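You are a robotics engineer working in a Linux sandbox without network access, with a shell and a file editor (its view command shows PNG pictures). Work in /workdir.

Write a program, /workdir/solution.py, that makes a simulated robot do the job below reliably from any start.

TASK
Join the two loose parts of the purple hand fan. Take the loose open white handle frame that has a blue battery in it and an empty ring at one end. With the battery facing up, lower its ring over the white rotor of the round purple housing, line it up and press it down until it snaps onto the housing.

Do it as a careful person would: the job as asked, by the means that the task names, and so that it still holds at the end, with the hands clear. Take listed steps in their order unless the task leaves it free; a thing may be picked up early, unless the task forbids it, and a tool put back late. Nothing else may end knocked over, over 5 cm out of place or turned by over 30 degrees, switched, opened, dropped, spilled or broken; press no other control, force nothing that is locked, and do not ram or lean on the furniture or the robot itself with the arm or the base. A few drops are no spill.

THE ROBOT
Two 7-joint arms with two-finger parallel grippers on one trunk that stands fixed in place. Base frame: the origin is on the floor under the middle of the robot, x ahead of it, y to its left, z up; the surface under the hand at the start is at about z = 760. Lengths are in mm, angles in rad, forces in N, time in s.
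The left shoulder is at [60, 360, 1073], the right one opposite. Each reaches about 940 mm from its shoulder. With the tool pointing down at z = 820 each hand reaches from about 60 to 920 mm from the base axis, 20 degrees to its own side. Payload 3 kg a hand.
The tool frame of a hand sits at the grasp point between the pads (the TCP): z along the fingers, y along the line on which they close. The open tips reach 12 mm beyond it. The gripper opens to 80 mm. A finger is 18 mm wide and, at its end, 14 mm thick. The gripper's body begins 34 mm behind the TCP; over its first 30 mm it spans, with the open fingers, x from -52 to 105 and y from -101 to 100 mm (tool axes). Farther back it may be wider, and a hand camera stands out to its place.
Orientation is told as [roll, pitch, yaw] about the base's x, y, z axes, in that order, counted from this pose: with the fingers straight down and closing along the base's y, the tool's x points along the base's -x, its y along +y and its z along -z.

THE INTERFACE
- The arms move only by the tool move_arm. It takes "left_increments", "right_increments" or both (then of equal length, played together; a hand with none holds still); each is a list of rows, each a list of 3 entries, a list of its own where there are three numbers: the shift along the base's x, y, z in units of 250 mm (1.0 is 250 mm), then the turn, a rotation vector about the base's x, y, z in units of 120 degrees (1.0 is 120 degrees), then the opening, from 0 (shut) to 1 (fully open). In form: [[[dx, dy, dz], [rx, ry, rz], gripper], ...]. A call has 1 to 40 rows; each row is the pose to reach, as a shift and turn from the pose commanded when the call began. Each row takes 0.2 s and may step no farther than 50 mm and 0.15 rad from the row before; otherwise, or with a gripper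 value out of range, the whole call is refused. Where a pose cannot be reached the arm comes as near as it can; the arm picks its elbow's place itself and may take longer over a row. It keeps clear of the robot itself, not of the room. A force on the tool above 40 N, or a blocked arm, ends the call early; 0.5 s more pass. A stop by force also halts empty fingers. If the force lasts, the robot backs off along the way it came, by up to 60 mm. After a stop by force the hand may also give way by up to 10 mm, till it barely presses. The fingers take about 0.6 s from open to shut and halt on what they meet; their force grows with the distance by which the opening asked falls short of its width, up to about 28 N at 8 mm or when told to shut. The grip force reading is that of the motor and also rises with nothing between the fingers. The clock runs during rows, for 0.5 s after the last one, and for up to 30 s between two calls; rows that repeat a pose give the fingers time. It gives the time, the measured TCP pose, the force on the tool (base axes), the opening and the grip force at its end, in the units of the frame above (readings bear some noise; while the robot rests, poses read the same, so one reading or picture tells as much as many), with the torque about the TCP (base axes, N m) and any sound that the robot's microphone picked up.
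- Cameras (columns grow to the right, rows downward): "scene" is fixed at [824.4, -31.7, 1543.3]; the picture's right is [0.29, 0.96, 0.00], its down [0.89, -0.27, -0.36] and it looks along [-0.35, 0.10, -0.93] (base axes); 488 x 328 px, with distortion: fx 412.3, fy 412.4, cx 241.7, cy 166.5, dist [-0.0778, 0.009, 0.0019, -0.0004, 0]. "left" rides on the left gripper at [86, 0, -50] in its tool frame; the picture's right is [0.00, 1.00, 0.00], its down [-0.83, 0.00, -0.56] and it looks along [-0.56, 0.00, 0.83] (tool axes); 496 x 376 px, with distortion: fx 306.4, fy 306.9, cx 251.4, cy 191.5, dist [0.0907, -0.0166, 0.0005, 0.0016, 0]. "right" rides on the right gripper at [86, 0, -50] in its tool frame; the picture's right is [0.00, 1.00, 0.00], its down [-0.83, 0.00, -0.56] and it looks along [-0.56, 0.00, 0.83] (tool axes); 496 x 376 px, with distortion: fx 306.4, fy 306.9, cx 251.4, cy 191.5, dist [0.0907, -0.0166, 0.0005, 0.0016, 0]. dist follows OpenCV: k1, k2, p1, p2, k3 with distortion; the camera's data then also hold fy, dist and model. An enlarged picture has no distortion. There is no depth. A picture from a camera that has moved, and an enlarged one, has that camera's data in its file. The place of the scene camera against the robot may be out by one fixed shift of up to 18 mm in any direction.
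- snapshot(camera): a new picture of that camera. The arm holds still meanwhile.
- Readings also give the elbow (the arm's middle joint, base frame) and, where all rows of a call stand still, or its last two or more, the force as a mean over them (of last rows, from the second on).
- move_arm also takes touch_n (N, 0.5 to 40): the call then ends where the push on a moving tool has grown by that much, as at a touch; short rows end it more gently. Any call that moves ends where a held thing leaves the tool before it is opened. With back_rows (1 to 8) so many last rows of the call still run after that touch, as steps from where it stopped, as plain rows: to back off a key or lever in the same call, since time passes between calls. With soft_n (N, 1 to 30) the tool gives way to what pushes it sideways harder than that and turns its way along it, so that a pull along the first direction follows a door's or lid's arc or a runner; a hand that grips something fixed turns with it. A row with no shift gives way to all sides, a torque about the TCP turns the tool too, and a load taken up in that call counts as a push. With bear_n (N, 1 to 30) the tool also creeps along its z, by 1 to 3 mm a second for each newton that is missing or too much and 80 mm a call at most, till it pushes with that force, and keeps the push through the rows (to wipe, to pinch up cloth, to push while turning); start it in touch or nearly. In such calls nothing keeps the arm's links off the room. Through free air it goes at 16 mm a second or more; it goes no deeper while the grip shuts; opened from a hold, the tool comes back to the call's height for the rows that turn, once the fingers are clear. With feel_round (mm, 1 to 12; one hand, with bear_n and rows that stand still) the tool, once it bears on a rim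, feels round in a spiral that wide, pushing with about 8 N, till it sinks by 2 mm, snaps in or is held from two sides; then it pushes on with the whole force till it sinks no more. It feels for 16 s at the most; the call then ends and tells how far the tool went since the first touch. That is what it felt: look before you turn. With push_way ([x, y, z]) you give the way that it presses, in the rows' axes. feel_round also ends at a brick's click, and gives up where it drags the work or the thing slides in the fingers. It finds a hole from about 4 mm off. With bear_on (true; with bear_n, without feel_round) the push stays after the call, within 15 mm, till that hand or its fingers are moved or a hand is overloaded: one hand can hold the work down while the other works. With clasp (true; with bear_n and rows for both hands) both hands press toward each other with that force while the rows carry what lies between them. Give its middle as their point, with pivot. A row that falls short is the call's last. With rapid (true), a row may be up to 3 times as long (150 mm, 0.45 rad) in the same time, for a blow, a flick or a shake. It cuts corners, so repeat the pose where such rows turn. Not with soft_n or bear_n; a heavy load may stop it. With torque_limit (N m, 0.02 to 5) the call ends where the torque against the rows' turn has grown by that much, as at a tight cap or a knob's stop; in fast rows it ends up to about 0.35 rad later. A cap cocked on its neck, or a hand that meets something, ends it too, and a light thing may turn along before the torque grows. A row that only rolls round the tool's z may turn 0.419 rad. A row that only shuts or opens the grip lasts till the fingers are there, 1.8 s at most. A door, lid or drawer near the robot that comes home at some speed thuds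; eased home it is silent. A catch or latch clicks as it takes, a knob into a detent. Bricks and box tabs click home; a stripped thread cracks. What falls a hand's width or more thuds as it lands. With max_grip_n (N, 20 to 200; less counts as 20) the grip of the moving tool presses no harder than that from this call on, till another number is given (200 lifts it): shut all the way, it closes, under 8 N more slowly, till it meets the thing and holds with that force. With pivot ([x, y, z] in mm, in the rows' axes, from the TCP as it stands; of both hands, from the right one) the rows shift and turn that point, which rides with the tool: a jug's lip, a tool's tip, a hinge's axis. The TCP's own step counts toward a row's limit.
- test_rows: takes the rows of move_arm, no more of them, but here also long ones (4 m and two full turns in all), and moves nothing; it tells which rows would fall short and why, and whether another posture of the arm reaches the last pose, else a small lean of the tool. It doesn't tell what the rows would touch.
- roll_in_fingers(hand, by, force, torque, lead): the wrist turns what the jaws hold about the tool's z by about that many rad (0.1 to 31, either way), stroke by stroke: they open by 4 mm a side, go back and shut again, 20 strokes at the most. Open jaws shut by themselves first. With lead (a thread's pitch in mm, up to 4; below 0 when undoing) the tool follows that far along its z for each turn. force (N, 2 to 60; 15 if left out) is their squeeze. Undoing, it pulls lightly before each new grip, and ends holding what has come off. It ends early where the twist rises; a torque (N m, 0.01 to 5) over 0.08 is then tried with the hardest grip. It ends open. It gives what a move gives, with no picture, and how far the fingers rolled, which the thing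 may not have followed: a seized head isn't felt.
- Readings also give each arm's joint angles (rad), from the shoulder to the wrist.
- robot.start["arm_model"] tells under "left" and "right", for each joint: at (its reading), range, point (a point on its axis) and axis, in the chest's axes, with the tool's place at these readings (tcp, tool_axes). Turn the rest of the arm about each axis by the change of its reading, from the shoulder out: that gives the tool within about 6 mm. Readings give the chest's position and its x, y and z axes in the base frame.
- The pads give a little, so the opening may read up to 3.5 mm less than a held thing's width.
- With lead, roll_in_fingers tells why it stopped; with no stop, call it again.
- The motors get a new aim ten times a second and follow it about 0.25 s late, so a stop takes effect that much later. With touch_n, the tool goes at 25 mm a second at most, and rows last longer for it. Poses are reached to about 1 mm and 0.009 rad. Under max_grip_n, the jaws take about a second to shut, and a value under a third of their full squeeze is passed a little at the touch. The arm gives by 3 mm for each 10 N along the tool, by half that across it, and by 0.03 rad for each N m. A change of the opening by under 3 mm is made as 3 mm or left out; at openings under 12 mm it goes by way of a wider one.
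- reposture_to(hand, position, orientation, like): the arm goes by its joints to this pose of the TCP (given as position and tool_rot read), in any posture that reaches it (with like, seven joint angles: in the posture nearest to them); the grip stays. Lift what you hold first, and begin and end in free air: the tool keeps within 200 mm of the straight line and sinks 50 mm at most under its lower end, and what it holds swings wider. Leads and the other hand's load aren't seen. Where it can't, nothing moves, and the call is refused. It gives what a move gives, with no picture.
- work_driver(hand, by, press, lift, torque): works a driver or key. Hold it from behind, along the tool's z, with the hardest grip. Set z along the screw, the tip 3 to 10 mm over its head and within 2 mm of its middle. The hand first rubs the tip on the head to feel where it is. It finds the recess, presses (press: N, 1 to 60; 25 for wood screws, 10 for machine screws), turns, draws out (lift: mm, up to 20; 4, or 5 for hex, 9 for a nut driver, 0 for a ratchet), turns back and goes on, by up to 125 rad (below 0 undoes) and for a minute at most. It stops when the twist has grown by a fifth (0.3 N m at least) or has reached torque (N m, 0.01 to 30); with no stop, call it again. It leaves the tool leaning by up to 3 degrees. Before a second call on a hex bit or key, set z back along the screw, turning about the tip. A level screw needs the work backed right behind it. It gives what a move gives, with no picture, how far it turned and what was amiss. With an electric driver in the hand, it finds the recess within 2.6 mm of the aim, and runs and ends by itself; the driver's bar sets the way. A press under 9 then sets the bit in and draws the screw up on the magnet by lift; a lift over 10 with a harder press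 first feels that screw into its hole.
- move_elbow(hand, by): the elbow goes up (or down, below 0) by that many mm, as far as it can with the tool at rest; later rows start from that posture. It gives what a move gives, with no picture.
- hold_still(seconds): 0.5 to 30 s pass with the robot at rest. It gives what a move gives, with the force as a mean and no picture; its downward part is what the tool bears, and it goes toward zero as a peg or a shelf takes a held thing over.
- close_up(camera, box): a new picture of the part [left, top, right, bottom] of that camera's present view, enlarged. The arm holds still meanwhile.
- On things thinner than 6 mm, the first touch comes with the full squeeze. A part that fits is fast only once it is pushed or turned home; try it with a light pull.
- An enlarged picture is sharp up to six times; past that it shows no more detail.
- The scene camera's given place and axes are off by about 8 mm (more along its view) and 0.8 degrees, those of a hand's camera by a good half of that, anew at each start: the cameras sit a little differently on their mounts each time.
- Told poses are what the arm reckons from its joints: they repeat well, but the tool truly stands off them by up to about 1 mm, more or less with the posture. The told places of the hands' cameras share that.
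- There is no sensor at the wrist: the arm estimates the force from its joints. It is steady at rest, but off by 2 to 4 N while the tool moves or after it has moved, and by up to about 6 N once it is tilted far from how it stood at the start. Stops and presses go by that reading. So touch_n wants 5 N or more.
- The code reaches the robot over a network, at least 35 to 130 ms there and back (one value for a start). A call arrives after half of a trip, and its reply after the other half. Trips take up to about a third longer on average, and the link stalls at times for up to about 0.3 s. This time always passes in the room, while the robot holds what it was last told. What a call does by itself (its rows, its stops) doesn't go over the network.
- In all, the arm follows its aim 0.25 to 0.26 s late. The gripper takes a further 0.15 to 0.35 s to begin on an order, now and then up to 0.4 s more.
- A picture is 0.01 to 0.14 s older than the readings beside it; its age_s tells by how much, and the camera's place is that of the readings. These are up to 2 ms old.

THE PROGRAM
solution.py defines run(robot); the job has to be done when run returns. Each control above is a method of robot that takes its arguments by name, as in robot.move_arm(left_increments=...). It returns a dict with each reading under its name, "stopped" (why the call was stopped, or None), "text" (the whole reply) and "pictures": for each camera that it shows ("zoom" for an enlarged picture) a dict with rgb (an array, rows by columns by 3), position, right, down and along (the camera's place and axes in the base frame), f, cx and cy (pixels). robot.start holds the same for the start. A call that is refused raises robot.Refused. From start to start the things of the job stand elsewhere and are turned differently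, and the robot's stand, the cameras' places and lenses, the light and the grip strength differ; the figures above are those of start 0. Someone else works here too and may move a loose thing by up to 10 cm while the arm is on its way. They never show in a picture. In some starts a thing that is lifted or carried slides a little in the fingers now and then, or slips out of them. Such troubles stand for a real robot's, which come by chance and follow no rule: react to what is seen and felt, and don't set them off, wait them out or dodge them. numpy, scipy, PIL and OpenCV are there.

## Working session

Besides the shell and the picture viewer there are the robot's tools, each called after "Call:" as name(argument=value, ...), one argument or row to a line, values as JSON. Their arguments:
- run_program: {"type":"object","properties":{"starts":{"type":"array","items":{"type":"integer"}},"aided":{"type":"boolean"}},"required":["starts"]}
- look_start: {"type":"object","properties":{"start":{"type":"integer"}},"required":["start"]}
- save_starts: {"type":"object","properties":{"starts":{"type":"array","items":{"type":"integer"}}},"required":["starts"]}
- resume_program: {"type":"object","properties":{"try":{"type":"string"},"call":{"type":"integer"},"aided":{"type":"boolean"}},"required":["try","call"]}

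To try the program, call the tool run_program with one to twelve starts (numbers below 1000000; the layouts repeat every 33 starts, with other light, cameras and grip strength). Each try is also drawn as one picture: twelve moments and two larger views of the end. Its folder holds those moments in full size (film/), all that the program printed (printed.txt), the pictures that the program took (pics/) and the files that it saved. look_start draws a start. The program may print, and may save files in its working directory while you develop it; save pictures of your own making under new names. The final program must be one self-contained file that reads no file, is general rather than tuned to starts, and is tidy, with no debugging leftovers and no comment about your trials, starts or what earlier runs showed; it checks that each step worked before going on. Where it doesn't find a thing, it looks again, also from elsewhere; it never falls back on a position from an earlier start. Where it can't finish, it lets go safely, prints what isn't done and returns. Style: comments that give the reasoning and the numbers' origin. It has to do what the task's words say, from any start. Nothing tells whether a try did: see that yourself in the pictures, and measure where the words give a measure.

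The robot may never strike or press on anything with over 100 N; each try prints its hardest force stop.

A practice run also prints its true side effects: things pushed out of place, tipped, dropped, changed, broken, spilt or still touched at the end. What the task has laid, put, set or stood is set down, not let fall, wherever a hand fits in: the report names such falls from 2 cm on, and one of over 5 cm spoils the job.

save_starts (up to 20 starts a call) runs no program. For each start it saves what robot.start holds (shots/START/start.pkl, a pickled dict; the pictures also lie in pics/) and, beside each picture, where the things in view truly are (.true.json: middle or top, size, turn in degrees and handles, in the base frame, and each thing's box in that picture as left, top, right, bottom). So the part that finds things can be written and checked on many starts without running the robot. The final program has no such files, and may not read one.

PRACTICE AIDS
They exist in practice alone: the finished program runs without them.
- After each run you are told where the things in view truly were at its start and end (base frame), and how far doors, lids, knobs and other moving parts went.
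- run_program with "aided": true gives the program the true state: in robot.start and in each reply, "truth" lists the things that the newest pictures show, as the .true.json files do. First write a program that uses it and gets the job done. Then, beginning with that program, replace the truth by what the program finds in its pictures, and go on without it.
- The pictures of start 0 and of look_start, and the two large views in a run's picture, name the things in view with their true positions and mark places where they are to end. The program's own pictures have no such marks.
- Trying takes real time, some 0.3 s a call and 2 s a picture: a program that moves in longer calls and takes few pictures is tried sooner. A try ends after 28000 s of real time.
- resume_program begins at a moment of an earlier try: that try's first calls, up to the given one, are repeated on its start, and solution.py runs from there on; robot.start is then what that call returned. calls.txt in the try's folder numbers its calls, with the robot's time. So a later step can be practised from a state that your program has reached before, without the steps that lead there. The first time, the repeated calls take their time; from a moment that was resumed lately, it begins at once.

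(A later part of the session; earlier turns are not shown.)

Call:
run_program(
  starts=[132,133,134,135,136,137,138,139,140,141,178,179],
)

```text
start 132: the program ran to its end; ended at 147 s after 65 calls; force stops 0; side effects: none; picture: runs/050_start132/film.png
truly, at the start (base frame, mm): motor housing middle [682.0, -66.0, 773.0], turned 59.0 degrees; square hanging loop middle [593.0, -262.0, 761.0], turned 159.0 degrees; screw tray middle [634.0, -443.0, 773.0], turned -129.0 degrees; screw tray middle [709.0, -396.0, 773.0], turned -131.0 degrees; small screw middle [494.0, -477.0, 761.0], turned -109.0 degrees; small screw middle [490.0, -479.0, 761.0], turned -123.0 degrees; small screw middle [500.0, -487.0, 761.0], turned 28.0 degrees; small screw middle [517.0, -492.0, 761.0], turned -94.0 degrees; small screw middle [495.0, -487.0, 761.0], turned 71.0 degrees; small screw middle [509.0, -493.0, 761.0], turned -67.0 degrees; small screw middle [488.0, -488.0, 761.0], turned 50.0 degrees; small screw middle [502.0, -494.0, 761.0], turned 142.0 degrees; small screw middle [519.0, -503.0, 761.0], turned 91.0 degrees; small screw middle [491.0, -494.0, 761.0], turned -23.0 degrees; small screw middle [503.0, -499.0, 761.0], turned -6.0 degrees; small screw middle [510.0, -504.0, 761.0], turned 81.0 degrees
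truly, at the end (base frame, mm): motor housing middle [677.0, -69.0, 776.0], turned 78.0 degrees; driver bit middle [504.0, -595.0, 778.0], turned to 0.0 degrees (shut 0.0, open 360.0); small screw middle [521.0, -524.0, 761.0], turned -149.0 degrees; small screw middle [521.0, -517.0, 761.0], turned 141.0 degrees; small screw middle [526.0, -507.0, 761.0], turned -124.0 degrees; small screw middle [519.0, -503.0, 761.0], turned 91.0 degrees; screw tray middle [634.0, -443.0, 773.0], turned -129.0 degrees; electric screwdriver middle [405.0, -546.0, 778.0], turned -116.0 degrees; screw tray middle [709.0, -396.0, 773.0], turned -131.0 degrees; air speed tester middle [457.0, -821.0, 778.0], turned -135.0 degrees; rear shell middle [698.0, 587.0, 663.0], turned 135.0 degrees; rear shell middle [676.0, 635.0, 663.0], turned -45.0 degrees; square hanging loop middle [593.0, -262.0, 761.0], turned 159.0 degrees; rear shell middle [748.0, 563.0, 663.0], turned -45.0 degrees; rear shell middle [772.0, 516.0, 663.0], turned 135.0 degrees; rear shell middle [822.0, 493.0, 663.0], turned -44.0 degrees
truly, parts that move: fan rotor turns from 0 (shut) to 360 (open) degrees: 0 at the start, 0 to 0 on the way, 0 at the end; fan button slides from 0 (shut) to 1 (open) mm: -0 at the start, -0 to -0 on the way, -0 at the end; fan rotor turns from 0 (shut) to 360 (open) degrees: -0 at the start, -0 to -0 on the way, -0 at the end; long carton flap turns from 0 (shut) to 180 (open) degrees: 215.6 at the start, 215.6 to 215.6 on the way, 215.6 at the end; fan rotor turns from 0 (shut) to 360 (open) degrees: 0 at the start, 0 to 0 on the way, 0 at the end; fan rotor turns from 0 (shut) to 360 (open) degrees: -0 at the start, -0 to -0 on the way, -0 at the end; fan rotor turns from 0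 (shut) to 360 (open) degrees: 0.2 at the start, 0.1 to 0.2 on the way, 0.1 at the end; fan rotor turns from 0 (shut) to 360 (open) degrees: 0 at the start, 0 to 0 on the way, 0 at the end
The frame is snapped onto the housing.

start 133: the program ran to its end; ended at 191 s after 84 calls; force stops 0; side effects: none; picture: runs/050_start133/film.png
truly, at the start (base frame, mm): motor housing middle [830.0, -251.0, 773.0], turned 176.0 degrees; battery cell middle [768.0, 38.0, 772.0], turned -135.0 degrees; square hanging loop middle [629.0, -226.0, 761.0], turned 159.0 degrees; handle frame middle [793.0, 14.0, 771.0], turned -135.0 degrees; small screw middle [515.0, -414.0, 761.0], turned 16.0 degrees; fan button middle [790.0, -8.0, 768.0], slid to -0.0 (shut 0.0, open 1.0); screw tray middle [670.0, -408.0, 773.0], turned -129.0 degrees; small screw middle [521.0, -438.0, 761.0], turned 36.0 degrees; small screw middle [529.0, -442.0, 761.0], turned -109.0 degrees; small screw middle [525.0, -444.0, 761.0], turned -123.0 degrees; small screw middle [536.0, -452.0, 761.0], turned 28.0 degrees; small screw middle [530.0, -451.0, 761.0], turned 71.0 degrees; small screw middle [505.0, -445.0, 761.0], turned -159.0 degrees; small screw middle [523.0, -453.0, 761.0], turned 50.0 degrees; small screw middle [552.0, -456.0, 761.0], turned -94.0 degrees; small screw middle [518.0, -451.0, 761.0], turned -118.0 degrees
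truly, at the end (base frame, mm): motor housing middle [821.0, -261.0, 776.0], turned -164.0 degrees; driver bit middle [539.0, -559.0, 778.0], turned to 0.0 degrees (shut 0.0, open 360.0); driver lever middle [448.0, -514.0, 802.0], turned to -0.0 degrees (shut 0.0, open 7.0); small screw middle [556.0, -489.0, 761.0], turned -149.0 degrees; small screw middle [556.0, -482.0, 761.0], turned 141.0 degrees; small screw middle [562.0, -472.0, 761.0], turned -124.0 degrees; small screw middle [554.0, -468.0, 761.0], turned 91.0 degrees; small screw middle [545.0, -469.0, 761.0], turned 81.0 degrees; small screw middle [532.0, -471.0, 761.0], turned -166.0 degrees; small screw middle [538.0, -464.0, 761.0], turned -6.0 degrees; small screw middle [552.0, -456.0, 761.0], turned -94.0 degrees; small screw middle [544.0, -457.0, 761.0], turned -67.0 degrees; small screw middle [537.0, -458.0, 761.0], turned 142.0 degrees; electric screwdriver middle [440.0, -510.0, 778.0], turned -116.0 degrees; screw tray middle [670.0, -408.0, 773.0], turned -129.0 degrees; air speed tester middle [492.0, -786.0, 778.0], turned -135.0 degrees
truly, parts that move: fan button slides from 0 (shut) to 1 (open) mm: -0 at the start, -0 to -0 on the way, -0 at the end; fan rotor turns from 0 (shut) to 360 (open) degrees: 0 at the start, 0 to 0 on the way, 0 at the end; fan rotor turns from 0 (shut) to 360 (open) degrees: -0 at the start, -0 to -0 on the way, -0 at the end; vane wheel turns from 0 (shut) to 360 (open) degrees: 0 at the start, 0 to 0 on the way, 0 at the end; long carton flap turns from 0 (shut) to 180 (open) degrees: 215.6 at the start, 215.6 to 215.6 on the way, 215.6 at the end; fan rotor turns from 0 (shut) to 360 (open) degrees: -0 at the start, -0 to 0.6 on the way, 0.5 at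 the end; fan rotor turns from 0 (shut) to 360 (open) degrees: -0 at the start, -0 to -0 on the way, -0 at the end; fan rotor turns from 0 (shut) to 360 (open) degrees: -0 at the start, -0 to -0 on the way, -0 at the end
The frame is snapped onto the housing.

start 134: the program ran to its end; ended at 174 s after 80 calls; force stops 0; side effects: none; picture: runs/050_start134/film.png
truly, at the start (base frame, mm): motor housing middle [595.0, -324.0, 773.0], turned 68.0 degrees; fan rotor middle [595.0, -324.0, 793.0], turned to 0.0 degrees (shut 0.0, open 360.0); small screw middle [515.0, -414.0, 761.0], turned 16.0 degrees; cooling plate middle [602.0, -370.0, 762.0], turned 2.0 degrees; motor lead middle [635.0, -332.0, 775.0]; small screw middle [521.0, -438.0, 761.0], turned 36.0 degrees; small screw middle [529.0, -442.0, 761.0], turned -109.0 degrees; small screw middle [525.0, -444.0, 761.0], turned -123.0 degrees; small screw middle [505.0, -445.0, 761.0], turned -159.0 degrees; small screw middle [530.0, -451.0, 761.0], turned 71.0 degrees; small screw middle [518.0, -451.0, 761.0], turned -118.0 degrees; small screw middle [536.0, -452.0, 761.0], turned 28.0 degrees; small screw middle [523.0, -453.0, 761.0], turned 50.0 degrees; small screw middle [527.0, -458.0, 761.0], turned -23.0 degrees; small screw middle [537.0, -458.0, 761.0], turned 142.0 degrees; small screw middle [504.0, -459.0, 761.0], turned 36.0 degrees
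truly, at the end (base frame, mm): motor housing middle [577.0, -337.0, 776.0], turned 118.0 degrees; driver bit middle [539.0, -559.0, 778.0], turned to 0.0 degrees (shut 0.0, open 360.0); driver lever middle [448.0, -514.0, 802.0], turned to -0.0 degrees (shut 0.0, open 7.0); small screw middle [556.0, -489.0, 761.0], turned -149.0 degrees; small screw middle [556.0, -482.0, 761.0], turned 141.0 degrees; small screw middle [562.0, -472.0, 761.0], turned -124.0 degrees; small screw middle [554.0, -468.0, 761.0], turned 91.0 degrees; small screw middle [545.0, -469.0, 761.0], turned 81.0 degrees; small screw middle [538.0, -464.0, 761.0], turned -6.0 degrees; small screw middle [552.0, -456.0, 761.0], turned -94.0 degrees; small screw middle [544.0, -457.0, 761.0], turned -67.0 degrees; electric screwdriver middle [440.0, -510.0, 778.0], turned -116.0 degrees; screw tray middle [670.0, -408.0, 773.0], turned -129.0 degrees; fan rotor middle [579.0, -336.0, 796.0], turned to 0.2 degrees (shut 0.0, open 360.0); small screw middle [651.0, -366.0, 780.0], turned -64.0 degrees; small screw middle [651.0, -358.0, 780.0], turned -51.0 degrees
truly, parts that move: fan rotor turns from 0 (shut) to 360 (open) degrees: 0 at the start, 0 to 0.2 on the way, 0.2 at the end; driver lever turns from 0 (shut) to 7 (open) degrees: -0 at the start, -0 to -0 on the way, -0 at the end; driver bit turns from 0 (shut) to 360 (open) degrees: 0 at the start, 0 to 0 on the way, 0 at the end; direction slide slides from 0 (shut) to 6 (open) mm: 0 at the start, 0 to 0 on the way, 0 at the end; long carton flap turns from 0 (shut) to 180 (open) degrees: 215.6 at the start, 215.6 to 215.6 on the way, 215.6 at the end; fan rotor turns from 0 (shut) to 360 (open) degrees: 0 at the start, 0 to 0 on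 the way, 0 at the end; fan rotor turns from 0 (shut) to 360 (open) degrees: -0 at the start, -0 to -0 on the way, -0 at the end; fan button slides from 0 (shut) to 1 (open) mm: -0 at the start, -0 to -0 on the way, -0 at the end
The frame is snapped onto the housing.

start 135: the program ran to its end; ended at 154 s after 66 calls; force stops 0; side effects: none; picture: runs/050_start135/film.png
truly, at the start (base frame, mm): motor housing middle [780.0, -91.0, 773.0], turned 135.0 degrees; small screw middle [550.0, -450.0, 761.0], turned 16.0 degrees; square hanging loop middle [664.0, -262.0, 761.0], turned 159.0 degrees; small screw middle [557.0, -473.0, 761.0], turned 36.0 degrees; small screw middle [541.0, -480.0, 761.0], turned -159.0 degrees; small screw middle [564.0, -477.0, 761.0], turned -109.0 degrees; small screw middle [560.0, -479.0, 761.0], turned -123.0 degrees; small screw middle [553.0, -486.0, 761.0], turned -118.0 degrees; small screw middle [566.0, -487.0, 761.0], turned 71.0 degrees; small screw middle [559.0, -488.0, 761.0], turned 50.0 degrees; small screw middle [571.0, -487.0, 761.0], turned 28.0 degrees; small screw middle [539.0, -494.0, 761.0], turned 36.0 degrees; small screw middle [562.0, -494.0, 761.0], turned -23.0 degrees; small screw middle [573.0, -494.0, 761.0], turned 142.0 degrees; small screw middle [553.0, -498.0, 761.0], turned 115.0 degrees; small screw middle [579.0, -493.0, 761.0], turned -67.0 degrees
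truly, at the end (base frame, mm): motor housing middle [781.0, -91.0, 776.0], turned 135.0 degrees; driver lever middle [484.0, -550.0, 802.0], turned to -0.0 degrees (shut 0.0, open 7.0); driver bit middle [574.0, -595.0, 778.0], turned to 0.0 degrees (shut 0.0, open 360.0); small screw middle [567.0, -507.0, 761.0], turned -166.0 degrees; small screw middle [559.0, -507.0, 761.0], turned 126.0 degrees; electric screwdriver middle [475.0, -546.0, 778.0], turned -116.0 degrees; small screw middle [574.0, -499.0, 761.0], turned -6.0 degrees; small screw middle [561.0, -501.0, 761.0], turned -26.0 degrees; small screw middle [550.0, -507.0, 761.0], turned -162.0 degrees; small screw middle [562.0, -498.0, 761.0], turned 150.0 degrees; small screw middle [579.0, -493.0, 761.0], turned -67.0 degrees; small screw middle [573.0, -494.0, 761.0], turned 142.0 degrees; small screw middle [562.0, -494.0, 761.0], turned -23.0 degrees; small screw middle [553.0, -498.0, 761.0], turned 115.0 degrees; small screw middle [587.0, -492.0, 761.0], turned -94.0 degrees; small screw middle [559.0, -488.0, 761.0], turned 50.0 degrees
truly, parts that move: fan rotor turns from 0 (shut) to 360 (open) degrees: 0 at the start, 0 to 0 on the way, -0 at the end; fan button slides from 0 (shut) to 1 (open) mm: -0 at the start, -0 to -0 on the way, -0 at the end; fan rotor turns from 0 (shut) to 360 (open) degrees: -0 at the start, -0 to -0 on the way, -0 at the end; fan rotor turns from 0 (shut) to 360 (open) degrees: 0 at the start, -0.2 to 0 on the way, -0.2 at the end; long carton flap turns from 0 (shut) to 180 (open) degrees: 215.6 at the start, 215.6 to 215.6 on the way, 215.6 at the end; outer carton flap turns from 0 (shut) to 180 (open) degrees: 213.6 at the start, 213.6 to 213.6 on the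 way, 213.6 at the end; fan rotor turns from 0 (shut) to 360 (open) degrees: -0.4 at the start, -0.4 to -0.4 on the way, -0.4 at the end; fan rotor turns from 0 (shut) to 360 (open) degrees: -0.2 at the start, -0.2 to -0.2 on the way, -0.2 at the end
The frame is snapped onto the housing.

start 136: the program ran to its end; ended at 146 s after 65 calls; force stops 0; side effects: none; picture: runs/050_start136/film.png
truly, at the start (base frame, mm): motor housing middle [735.0, -70.0, 773.0], turned -91.0 degrees; square hanging loop middle [629.0, -226.0, 761.0], turned 159.0 degrees; small screw middle [515.0, -414.0, 761.0], turned 16.0 degrees; small screw middle [521.0, -438.0, 761.0], turned 36.0 degrees; small screw middle [529.0, -442.0, 761.0], turned -109.0 degrees; small screw middle [525.0, -444.0, 761.0], turned -123.0 degrees; small screw middle [505.0, -445.0, 761.0], turned -159.0 degrees; small screw middle [530.0, -451.0, 761.0], turned 71.0 degrees; small screw middle [536.0, -452.0, 761.0], turned 28.0 degrees; small screw middle [518.0, -451.0, 761.0], turned -118.0 degrees; small screw middle [523.0, -453.0, 761.0], turned 50.0 degrees; small screw middle [537.0, -458.0, 761.0], turned 142.0 degrees; small screw middle [552.0, -456.0, 761.0], turned -94.0 degrees; small screw middle [527.0, -458.0, 761.0], turned -23.0 degrees; small screw middle [544.0, -457.0, 761.0], turned -67.0 degrees; small screw middle [504.0, -459.0, 761.0], turned 36.0 degrees
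truly, at the end (base frame, mm): motor housing middle [745.0, -65.0, 776.0], turned -76.0 degrees; driver bit middle [539.0, -559.0, 778.0], turned to 0.0 degrees (shut 0.0, open 360.0); driver lever middle [448.0, -514.0, 802.0], turned to -0.0 degrees (shut 0.0, open 7.0); small screw middle [556.0, -489.0, 761.0], turned -149.0 degrees; small screw middle [556.0, -482.0, 761.0], turned 141.0 degrees; small screw middle [562.0, -472.0, 761.0], turned -124.0 degrees; small screw middle [554.0, -468.0, 761.0], turned 91.0 degrees; small screw middle [545.0, -469.0, 761.0], turned 81.0 degrees; small screw middle [552.0, -456.0, 761.0], turned -94.0 degrees; small screw middle [544.0, -457.0, 761.0], turned -67.0 degrees; electric screwdriver middle [440.0, -510.0, 778.0], turned -116.0 degrees; screw tray middle [670.0, -408.0, 773.0], turned -129.0 degrees; air speed tester middle [492.0, -786.0, 778.0], turned -135.0 degrees; vane wheel middle [560.0, -800.0, 783.0], turned to 0.0 degrees (shut 0.0, open 360.0); screw tray middle [745.0, -360.0, 773.0], turned -131.0 degrees; hand fan middle [338.0, -649.0, 776.0], turned -131.0 degrees
truly, parts that move: fan rotor turns from 0 (shut) to 360 (open) degrees: 0 at the start, 0 to 0 on the way, 0 at the end; fan button slides from 0 (shut) to 1 (open) mm: -0 at the start, -0 to -0 on the way, -0 at the end; fan rotor turns from 0 (shut) to 360 (open) degrees: -0 at the start, -0 to -0 on the way, -0 at the end; driver bit turns from 0 (shut) to 360 (open) degrees: 0 at the start, 0 to 0 on the way, 0 at the end; driver lever turns from 0 (shut) to 7 (open) degrees: -0 at the start, -0 to -0 on the way, -0 at the end; vane wheel turns from 0 (shut) to 360 (open) degrees: 0 at the start, 0 to 0 on the way, 0 at the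 end; long carton flap turns from 0 (shut) to 180 (open) degrees: 215.6 at the start, 215.6 to 215.6 on the way, 215.6 at the end; fan rotor turns from 0 (shut) to 360 (open) degrees: 0 at the start, 0 to 0.6 on the way, 0.6 at the end
The frame is snapped onto the housing.

start 137: the program ran to its end; ended at 138 s after 62 calls; force stops 0; side effects: none; picture: runs/050_start137/film.png
truly, at the start (base frame, mm): motor housing middle [690.0, -170.0, 773.0], turned 32.0 degrees; fan rotor middle [690.0, -170.0, 793.0], turned to 0.0 degrees (shut 0.0, open 360.0); square hanging loop middle [664.0, -262.0, 761.0], turned 159.0 degrees; cooling plate middle [669.0, -210.0, 762.0], turned -34.0 degrees; motor lead middle [718.0, -200.0, 775.0]; motor plug middle [740.0, -204.0, 763.0], turned 20.0 degrees; electric screwdriver middle [475.0, -546.0, 778.0], turned -116.0 degrees; screw tray middle [705.0, -443.0, 773.0], turned -129.0 degrees; screw tray middle [780.0, -396.0, 773.0], turned -131.0 degrees; battery cell middle [803.0, 3.0, 772.0], turned -135.0 degrees; driver bit middle [574.0, -595.0, 778.0], turned to 0.0 degrees (shut 0.0, open 360.0)
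truly, at the end (base frame, mm): motor housing middle [691.0, -170.0, 776.0], turned 33.0 degrees; driver lever middle [484.0, -550.0, 802.0], turned to -0.0 degrees (shut 0.0, open 7.0); driver bit middle [574.0, -595.0, 778.0], turned to 0.0 degrees (shut 0.0, open 360.0); small screw middle [591.0, -524.0, 761.0], turned -149.0 degrees; small screw middle [591.0, -517.0, 761.0], turned 141.0 degrees; small screw middle [567.0, -507.0, 761.0], turned -166.0 degrees; electric screwdriver middle [475.0, -546.0, 778.0], turned -116.0 degrees; small screw middle [597.0, -507.0, 761.0], turned -124.0 degrees; small screw middle [559.0, -507.0, 761.0], turned 126.0 degrees; small screw middle [581.0, -504.0, 761.0], turned 81.0 degrees; small screw middle [550.0, -507.0, 761.0], turned -162.0 degrees; small screw middle [561.0, -501.0, 761.0], turned -26.0 degrees; small screw middle [574.0, -499.0, 761.0], turned -6.0 degrees; small screw middle [563.0, -498.0, 761.0], turned 150.0 degrees; small screw middle [579.0, -493.0, 761.0], turned -67.0 degrees; small screw middle [573.0, -494.0, 761.0], turned 142.0 degrees
truly, parts that move: fan rotor turns from 0 (shut) to 360 (open) degrees: 0 at the start, 0 to 0.1 on the way, 0 at the end; driver bit turns from 0 (shut) to 360 (open) degrees: 0 at the start, 0 to 0 on the way, 0 at the end; fan rotor turns from 0 (shut) to 360 (open) degrees: 0 at the start, 0 to 0 on the way, 0 at the end; fan rotor turns from 0 (shut) to 360 (open) degrees: -0 at the start, -0 to -0 on the way, -0 at the end; fan button slides from 0 (shut) to 1 (open) mm: -0 at the start, -0 to -0 on the way, -0 at the end; long carton flap turns from 0 (shut) to 180 (open) degrees: 215.6 at the start, 215.6 to 215.6 on the way, 215.6 at the end; outer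 carton flap turns from 0 (shut) to 180 (open) degrees: 213.6 at the start, 213.6 to 213.6 on the way, 213.6 at the end; fan rotor turns from 0 (shut) to 360 (open) degrees: 0.1 at the start, 0.1 to 0.1 on the way, 0.1 at the end
The frame is snapped onto the housing.

start 138: the program ran to its end; ended at 109 s after 58 calls; force stops 0; side effects: none; picture: runs/050_start138/film.png
truly, at the start (base frame, mm): motor housing middle [723.0, -104.0, 773.0], turned 73.0 degrees; square hanging loop middle [593.0, -262.0, 761.0], turned 159.0 degrees; screw tray middle [634.0, -443.0, 773.0], turned -129.0 degrees; screw tray middle [709.0, -396.0, 773.0], turned -131.0 degrees; small screw middle [526.0, -507.0, 761.0], turned -124.0 degrees; fan rotor middle [723.0, -104.0, 793.0], turned to 0.0 degrees (shut 0.0, open 360.0); cooling plate middle [734.0, -148.0, 762.0], turned 7.0 degrees; motor lead middle [764.0, -108.0, 775.0]; round hanging loop middle [800.0, -147.0, 769.0], turned -115.0 degrees; driver lever middle [413.0, -550.0, 802.0], turned to -0.0 degrees (shut 0.0, open 7.0); motor plug middle [784.0, -96.0, 763.0], turned 61.0 degrees; electric screwdriver middle [405.0, -546.0, 778.0], turned -116.0 degrees; rear shell middle [879.0, -185.0, 793.0], turned -115.0 degrees; handle frame middle [879.0, -185.0, 781.0], turned -115.0 degrees; battery cell middle [733.0, 3.0, 772.0], turned -135.0 degrees; long carton flap middle [664.0, 336.0, 648.0], turned to 215.6 degrees (shut 0.0, open 180.0)
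truly, at the end (base frame, mm): motor housing middle [714.0, -110.0, 776.0], turned 99.0 degrees; driver bit middle [504.0, -595.0, 778.0], turned to 0.0 degrees (shut 0.0, open 360.0); small screw middle [521.0, -524.0, 761.0], turned -149.0 degrees; small screw middle [521.0, -517.0, 761.0], turned 141.0 degrees; small screw middle [526.0, -507.0, 761.0], turned -124.0 degrees; driver lever middle [413.0, -550.0, 802.0], turned to -0.0 degrees (shut 0.0, open 7.0); screw tray middle [634.0, -443.0, 773.0], turned -129.0 degrees; electric screwdriver middle [405.0, -546.0, 778.0], turned -116.0 degrees; screw tray middle [709.0, -396.0, 773.0], turned -131.0 degrees; air speed tester middle [457.0, -821.0, 778.0], turned -135.0 degrees; rear shell middle [698.0, 587.0, 663.0], turned 135.0 degrees; rear shell middle [676.0, 635.0, 663.0], turned -45.0 degrees; square hanging loop middle [593.0, -262.0, 761.0], turned 159.0 degrees; rear shell middle [772.0, 516.0, 663.0], turned 135.0 degrees; rear shell middle [748.0, 563.0, 663.0], turned -45.0 degrees; rear shell middle [822.0, 493.0, 663.0], turned -44.0 degrees
truly, parts that move: fan rotor turns from 0 (shut) to 360 (open) degrees: 0 at the start, 0 to 0 on the way, -0 at the end; driver lever turns from 0 (shut) to 7 (open) degrees: -0 at the start, -0 to -0 on the way, -0 at the end; long carton flap turns from 0 (shut) to 180 (open) degrees: 215.6 at the start, 215.6 to 215.6 on the way, 215.6 at the end; fan rotor turns from 0 (shut) to 360 (open) degrees: 0 at the start, 0 to 0 on the way, 0 at the end; fan button slides from 0 (shut) to 1 (open) mm: -0 at the start, -0 to -0 on the way, -0 at the end; fan rotor turns from 0 (shut) to 360 (open) degrees: -0 at the start, -0 to -0 on the way, -0 at the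 end; fan rotor turns from 0 (shut) to 360 (open) degrees: -0 at the start, -0 to 0.2 on the way, 0.2 at the end; fan rotor turns from 0 (shut) to 360 (open) degrees: 0.2 at the start, 0.2 to 0.2 on the way, 0.2 at the end
The frame is snapped onto the housing.

start 139: the program ran to its end; ended at 162 s after 65 calls; force stops 0; side effects: none; picture: runs/050_start139/film.png
truly, at the start (base frame, mm): motor housing middle [572.0, -194.0, 773.0], turned -41.0 degrees; fan rotor middle [572.0, -194.0, 793.0], turned to -0.0 degrees (shut 0.0, open 360.0); motor lead middle [551.0, -230.0, 775.0]; motor plug middle [554.0, -253.0, 763.0], turned -53.0 degrees; cooling plate middle [527.0, -186.0, 762.0], turned -107.0 degrees; square hanging loop middle [629.0, -226.0, 761.0], turned 159.0 degrees; small screw middle [505.0, -445.0, 761.0], turned -159.0 degrees; small screw middle [504.0, -459.0, 761.0], turned 36.0 degrees; screw tray middle [670.0, -408.0, 773.0], turned -129.0 degrees; small screw middle [527.0, -463.0, 761.0], turned 150.0 degrees; screw tray middle [745.0, -360.0, 773.0], turned -131.0 degrees; electric screwdriver middle [440.0, -510.0, 778.0], turned -116.0 degrees; battery cell middle [768.0, 38.0, 772.0], turned -135.0 degrees; handle frame middle [793.0, 14.0, 771.0], turned -135.0 degrees; fan button middle [790.0, -9.0, 768.0], slid to -0.0 (shut 0.0, open 1.0); round hanging loop middle [835.0, -112.0, 769.0], turned -115.0 degrees
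truly, at the end (base frame, mm): motor housing middle [572.0, -195.0, 776.0], turned -39.0 degrees; driver bit middle [539.0, -559.0, 778.0], turned to 0.0 degrees (shut 0.0, open 360.0); driver lever middle [448.0, -515.0, 802.0], turned to -0.0 degrees (shut 0.0, open 7.0); small screw middle [556.0, -489.0, 761.0], turned -149.0 degrees; small screw middle [556.0, -482.0, 761.0], turned 141.0 degrees; small screw middle [561.0, -472.0, 761.0], turned -124.0 degrees; small screw middle [554.0, -468.0, 761.0], turned 91.0 degrees; small screw middle [545.0, -469.0, 761.0], turned 81.0 degrees; small screw middle [532.0, -471.0, 761.0], turned -166.0 degrees; small screw middle [538.0, -464.0, 761.0], turned -6.0 degrees; small screw middle [552.0, -456.0, 761.0], turned -94.0 degrees; small screw middle [544.0, -457.0, 761.0], turned -67.0 degrees; small screw middle [537.0, -458.0, 761.0], turned 142.0 degrees; electric screwdriver middle [440.0, -510.0, 778.0], turned -116.0 degrees; screw tray middle [670.0, -408.0, 773.0], turned -129.0 degrees; air speed tester middle [492.0, -786.0, 778.0], turned -135.0 degrees
truly, parts that move: fan rotor turns from 0 (shut) to 360 (open) degrees: -0 at the start, -0.4 to -0 on the way, -0.4 at the end; fan button slides from 0 (shut) to 1 (open) mm: -0 at the start, -0 to -0 on the way, -0 at the end; long carton flap turns from 0 (shut) to 180 (open) degrees: 215.6 at the start, 215.6 to 215.6 on the way, 215.6 at the end; driver lever turns from 0 (shut) to 7 (open) degrees: -0 at the start, -0 to -0 on the way, -0 at the end; direction slide slides from 0 (shut) to 6 (open) mm: 0 at the start, 0 to 0 on the way, 0 at the end; fan rotor turns from 0 (shut) to 360 (open) degrees: -0 at the start, -0 to -0 on the way, -0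 at the end; fan rotor turns from 0 (shut) to 360 (open) degrees: -0 at the start, -0 to -0 on the way, -0 at the end; outer carton flap turns from 0 (shut) to 180 (open) degrees: 213.6 at the start, 213.6 to 213.6 on the way, 213.6 at the end
The frame is snapped onto the housing.

start 140: the program ran to its end; ended at 159 s after 69 calls; force stops 0; side effects: none; picture: runs/050_start140/film.png
truly, at the start (base frame, mm): motor housing middle [844.0, -276.0, 773.0], turned -110.0 degrees; square hanging loop middle [629.0, -226.0, 761.0], turned 159.0 degrees; small screw middle [515.0, -414.0, 761.0], turned 16.0 degrees; small screw middle [521.0, -438.0, 761.0], turned 36.0 degrees; small screw middle [529.0, -442.0, 761.0], turned -109.0 degrees; small screw middle [525.0, -444.0, 761.0], turned -123.0 degrees; small screw middle [505.0, -445.0, 761.0], turned -159.0 degrees; small screw middle [530.0, -451.0, 761.0], turned 71.0 degrees; small screw middle [518.0, -451.0, 761.0], turned -118.0 degrees; small screw middle [523.0, -453.0, 761.0], turned 50.0 degrees; small screw middle [504.0, -459.0, 761.0], turned 36.0 degrees; small screw middle [527.0, -458.0, 761.0], turned -23.0 degrees; small screw middle [537.0, -458.0, 761.0], turned 142.0 degrees; small screw middle [518.0, -462.0, 761.0], turned 115.0 degrees; small screw middle [527.0, -463.0, 761.0], turned 150.0 degrees; small screw middle [538.0, -464.0, 761.0], turned -6.0 degrees
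truly, at the end (base frame, mm): motor housing middle [844.0, -274.0, 776.0], turned -109.0 degrees; driver bit middle [539.0, -559.0, 778.0], turned to 0.0 degrees (shut 0.0, open 360.0); driver lever middle [448.0, -514.0, 802.0], turned to -0.0 degrees (shut 0.0, open 7.0); small screw middle [556.0, -489.0, 761.0], turned -149.0 degrees; small screw middle [556.0, -482.0, 761.0], turned 141.0 degrees; small screw middle [562.0, -472.0, 761.0], turned -124.0 degrees; small screw middle [554.0, -468.0, 761.0], turned 91.0 degrees; small screw middle [545.0, -469.0, 761.0], turned 81.0 degrees; small screw middle [552.0, -456.0, 761.0], turned -94.0 degrees; small screw middle [544.0, -457.0, 761.0], turned -67.0 degrees; electric screwdriver middle [440.0, -510.0, 778.0], turned -116.0 degrees; screw tray middle [670.0, -408.0, 773.0], turned -129.0 degrees; air speed tester middle [492.0, -786.0, 778.0], turned -135.0 degrees; fan rotor middle [336.0, -648.0, 796.0], turned to -0.0 degrees (shut 0.0, open 360.0); vane wheel middle [560.0, -800.0, 783.0], turned to 0.0 degrees (shut 0.0, open 360.0); rear shell middle [299.0, -615.0, 793.0], turned -131.0 degrees
truly, parts that move: fan rotor turns from 0 (shut) to 360 (open) degrees: 0 at the start, 0 to 0 on the way, 0 at the end; fan rotor turns from 0 (shut) to 360 (open) degrees: -0 at the start, -0 to -0 on the way, -0 at the end; fan button slides from 0 (shut) to 1 (open) mm: -0 at the start, -0 to -0 on the way, -0 at the end; long carton flap turns from 0 (shut) to 180 (open) degrees: 215.6 at the start, 215.6 to 215.6 on the way, 215.6 at the end; driver bit turns from 0 (shut) to 360 (open) degrees: 0 at the start, 0 to 0 on the way, 0 at the end; driver lever turns from 0 (shut) to 7 (open) degrees: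 -0 at the start, -0 to -0 on the way, -0 at the end; fan rotor turns from 0 (shut) to 360 (open) degrees: -0 at the start, -0 to -0 on the way, -0 at the end; fan rotor turns from 0 (shut) to 360 (open) degrees: -0 at the start, -0.4 to -0 on the way, -0 at the end
The frame is snapped onto the housing.

start 141: the program ran to its end; ended at 82 s after 43 calls; force stops 0; side effects: none; picture: runs/050_start141/film.png
truly, at the start (base frame, mm): motor housing middle [752.0, -226.0, 773.0], turned -175.0 degrees; square hanging loop middle [593.0, -262.0, 761.0], turned 159.0 degrees; small screw middle [479.0, -450.0, 761.0], turned 16.0 degrees; small screw middle [486.0, -473.0, 761.0], turned 36.0 degrees; small screw middle [494.0, -477.0, 761.0], turned -109.0 degrees; small screw middle [490.0, -479.0, 761.0], turned -123.0 degrees; small screw middle [495.0, -487.0, 761.0], turned 71.0 degrees; small screw middle [500.0, -487.0, 761.0], turned 28.0 degrees; small screw middle [509.0, -493.0, 761.0], turned -67.0 degrees; small screw middle [517.0, -492.0, 761.0], turned -94.0 degrees; screw tray middle [634.0, -443.0, 773.0], turned -129.0 degrees; driver lever middle [413.0, -550.0, 802.0], turned to -0.0 degrees (shut 0.0, open 7.0); electric screwdriver middle [405.0, -546.0, 778.0], turned -116.0 degrees; fan rotor middle [752.0, -226.0, 793.0], turned to 0.0 degrees (shut 0.0, open 360.0); screw tray middle [709.0, -396.0, 773.0], turned -131.0 degrees; motor plug middle [724.0, -172.0, 763.0], turned 172.0 degrees
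truly, at the end (base frame, mm): motor housing middle [752.0, -231.0, 776.0], turned 179.0 degrees; driver bit middle [504.0, -595.0, 778.0], turned to 0.0 degrees (shut 0.0, open 360.0); small screw middle [521.0, -524.0, 761.0], turned -149.0 degrees; small screw middle [521.0, -517.0, 761.0], turned 141.0 degrees; small screw middle [526.0, -507.0, 761.0], turned -124.0 degrees; driver lever middle [413.0, -550.0, 802.0], turned to -0.0 degrees (shut 0.0, open 7.0); screw tray middle [634.0, -443.0, 773.0], turned -129.0 degrees; electric screwdriver middle [405.0, -546.0, 778.0], turned -116.0 degrees; screw tray middle [709.0, -396.0, 773.0], turned -131.0 degrees; air speed tester middle [457.0, -821.0, 778.0], turned -135.0 degrees; rear shell middle [698.0, 587.0, 663.0], turned 135.0 degrees; square hanging loop middle [593.0, -262.0, 761.0], turned 159.0 degrees; rear shell middle [772.0, 516.0, 663.0], turned 135.0 degrees; rear shell middle [748.0, 563.0, 663.0], turned -45.0 degrees; fan rotor middle [752.0, -229.0, 796.0], turned to -1.2 degrees (shut 0.0, open 360.0); rear shell middle [822.0, 493.0, 663.0], turned -44.0 degrees
truly, parts that move: driver lever turns from 0 (shut) to 7 (open) degrees: -0 at the start, -0 to -0 on the way, -0 at the end; fan rotor turns from 0 (shut) to 360 (open) degrees: 0 at the start, -1.2 to 0 on the way, -1.2 at the end; fan rotor turns from 0 (shut) to 360 (open) degrees: 0 at the start, 0 to 0 on the way, 0 at the end; fan rotor turns from 0 (shut) to 360 (open) degrees: -0 at the start, -0 to -0 on the way, -0 at the end; fan button slides from 0 (shut) to 1 (open) mm: -0 at the start, -0 to -0 on the way, -0 at the end; fan rotor turns from 0 (shut) to 360 (open) degrees: 0.4 at the start, 0.4 to 0.4 on the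 way, 0.4 at the end; fan rotor turns from 0 (shut) to 360 (open) degrees: -1.2 at the start, -1.2 to -1.2 on the way, -1.2 at the end; fan rotor turns from 0 (shut) to 360 (open) degrees: -1.2 at the start, -1.2 to -1.2 on the way, -1.2 at the end
The frame is snapped onto the housing.

start 178: the program ran to its end; ended at 214 s after 92 calls; force stops 0; side effects: none; picture: runs/050_start178/film.png
truly, at the start (base frame, mm): motor housing middle [846.0, -306.0, 773.0], turned 34.0 degrees; square hanging loop middle [629.0, -226.0, 761.0], turned 159.0 degrees; battery cell middle [768.0, 38.0, 772.0], turned -135.0 degrees; small screw middle [514.0, -414.0, 761.0], turned 16.0 degrees; screw tray middle [670.0, -408.0, 773.0], turned -129.0 degrees; small screw middle [521.0, -438.0, 761.0], turned 36.0 degrees; small screw middle [529.0, -442.0, 761.0], turned -109.0 degrees; small screw middle [525.0, -444.0, 761.0], turned -123.0 degrees; small screw middle [530.0, -451.0, 761.0], turned 71.0 degrees; small screw middle [505.0, -445.0, 761.0], turned -159.0 degrees; handle frame middle [793.0, 14.0, 771.0], turned -135.0 degrees; small screw middle [523.0, -453.0, 761.0], turned 50.0 degrees; small screw middle [518.0, -451.0, 761.0], turned -118.0 degrees; small screw middle [544.0, -457.0, 761.0], turned -67.0 degrees; small screw middle [537.0, -458.0, 761.0], turned 142.0 degrees; small screw middle [527.0, -458.0, 761.0], turned -23.0 degrees
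truly, at the end (base frame, mm): motor housing middle [853.0, -311.0, 776.0], turned 18.0 degrees; driver bit middle [539.0, -559.0, 778.0], turned to 0.0 degrees (shut 0.0, open 360.0); small screw middle [556.0, -489.0, 761.0], turned -149.0 degrees; small screw middle [556.0, -482.0, 761.0], turned 141.0 degrees; small screw middle [561.0, -472.0, 761.0], turned -124.0 degrees; small screw middle [554.0, -468.0, 761.0], turned 91.0 degrees; small screw middle [545.0, -469.0, 761.0], turned 81.0 degrees; small screw middle [538.0, -464.0, 761.0], turned -6.0 degrees; small screw middle [552.0, -456.0, 761.0], turned -94.0 degrees; small screw middle [544.0, -457.0, 761.0], turned -67.0 degrees; electric screwdriver middle [440.0, -510.0, 778.0], turned -116.0 degrees; screw tray middle [670.0, -408.0, 773.0], turned -129.0 degrees; air speed tester middle [492.0, -786.0, 778.0], turned -135.0 degrees; vane wheel middle [560.0, -800.0, 783.0], turned to 0.0 degrees (shut 0.0, open 360.0); screw tray middle [745.0, -360.0, 773.0], turned -131.0 degrees; rear shell middle [734.0, 622.0, 663.0], turned 135.0 degrees
truly, parts that move: fan rotor turns from 0 (shut) to 360 (open) degrees: 0 at the start, 0 to 0 on the way, 0 at the end; fan rotor turns from 0 (shut) to 360 (open) degrees: -0 at the start, -0 to -0 on the way, -0 at the end; fan button slides from 0 (shut) to 1 (open) mm: -0 at the start, -0 to -0 on the way, -0 at the end; fan rotor turns from 0 (shut) to 360 (open) degrees: 0 at the start, 0 to 0.2 on the way, 0.2 at the end; long carton flap turns from 0 (shut) to 180 (open) degrees: 215.6 at the start, 215.6 to 215.6 on the way, 215.6 at the end; fan rotor turns from 0 (shut) to 360 (open) degrees: 0 at the start, 0 to 0 on the way, 0 at the end;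 fan rotor turns from 0 (shut) to 360 (open) degrees: 0.1 at the start, 0.1 to 0.1 on the way, 0.1 at the end; driver bit turns from 0 (shut) to 360 (open) degrees: 0 at the start, 0 to 0 on the way, 0 at the end
The frame is snapped onto the housing.

start 179: the program ran to its end; ended at 195 s after 86 calls; force stops 0; side effects: none; picture: runs/050_start179/film.png
truly, at the start (base frame, mm): motor housing middle [853.0, -266.0, 773.0], turned -25.0 degrees; square hanging loop middle [629.0, -226.0, 761.0], turned 159.0 degrees; screw tray middle [670.0, -408.0, 773.0], turned -129.0 degrees; small screw middle [521.0, -438.0, 761.0], turned 36.0 degrees; small screw middle [529.0, -442.0, 761.0], turned -109.0 degrees; small screw middle [525.0, -444.0, 761.0], turned -123.0 degrees; small screw middle [536.0, -452.0, 761.0], turned 28.0 degrees; small screw middle [552.0, -456.0, 761.0], turned -94.0 degrees; small screw middle [530.0, -451.0, 761.0], turned 71.0 degrees; small screw middle [544.0, -457.0, 761.0], turned -67.0 degrees; small screw middle [523.0, -453.0, 761.0], turned 50.0 degrees; small screw middle [537.0, -458.0, 761.0], turned 142.0 degrees; small screw middle [527.0, -458.0, 761.0], turned -23.0 degrees; small screw middle [554.0, -468.0, 761.0], turned 91.0 degrees; small screw middle [538.0, -464.0, 761.0], turned -6.0 degrees; small screw middle [545.0, -469.0, 761.0], turned 81.0 degrees
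truly, at the end (base frame, mm): motor housing middle [847.0, -255.0, 776.0], turned -4.0 degrees; driver bit middle [539.0, -559.0, 778.0], turned to 0.0 degrees (shut 0.0, open 360.0); driver lever middle [448.0, -515.0, 802.0], turned to -0.0 degrees (shut 0.0, open 7.0); small screw middle [556.0, -489.0, 761.0], turned -149.0 degrees; small screw middle [556.0, -482.0, 761.0], turned 141.0 degrees; small screw middle [561.0, -472.0, 761.0], turned -124.0 degrees; small screw middle [554.0, -468.0, 761.0], turned 91.0 degrees; small screw middle [545.0, -469.0, 761.0], turned 81.0 degrees; small screw middle [552.0, -456.0, 761.0], turned -94.0 degrees; small screw middle [544.0, -457.0, 761.0], turned -67.0 degrees; electric screwdriver middle [440.0, -510.0, 778.0], turned -116.0 degrees; screw tray middle [670.0, -408.0, 773.0], turned -129.0 degrees; air speed tester middle [492.0, -786.0, 778.0], turned -135.0 degrees; vane wheel middle [560.0, -800.0, 783.0], turned to 0.0 degrees (shut 0.0, open 360.0); rear shell middle [299.0, -615.0, 793.0], turned -131.0 degrees; screw tray middle [745.0, -360.0, 773.0], turned -131.0 degrees
truly, parts that move: fan rotor turns from 0 (shut) to 360 (open) degrees: 0 at the start, 0 to 0 on the way, 0 at the end; fan rotor turns from 0 (shut) to 360 (open) degrees: -0 at the start, -0 to -0 on the way, -0 at the end; fan button slides from 0 (shut) to 1 (open) mm: -0 at the start, -0 to -0 on the way, -0 at the end; long carton flap turns from 0 (shut) to 180 (open) degrees: 215.6 at the start, 215.6 to 215.6 on the way, 215.6 at the end; fan rotor turns from 0 (shut) to 360 (open) degrees: -0 at the start, -0 to -0 on the way, -0 at the end; fan rotor turns from 0 (shut) to 360 (open) degrees: -0 at the start, -0 to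 -0 on the way, -0 at the end; fan rotor turns from 0 (shut) to 360 (open) degrees: -0 at the start, -0 to -0 on the way, 0 at the end; fan rotor turns from 0 (shut) to 360 (open) degrees: -0 at the start, -0 to 1.9 on the way, 1.9 at the end
The frame is snapped onto the housing.
```

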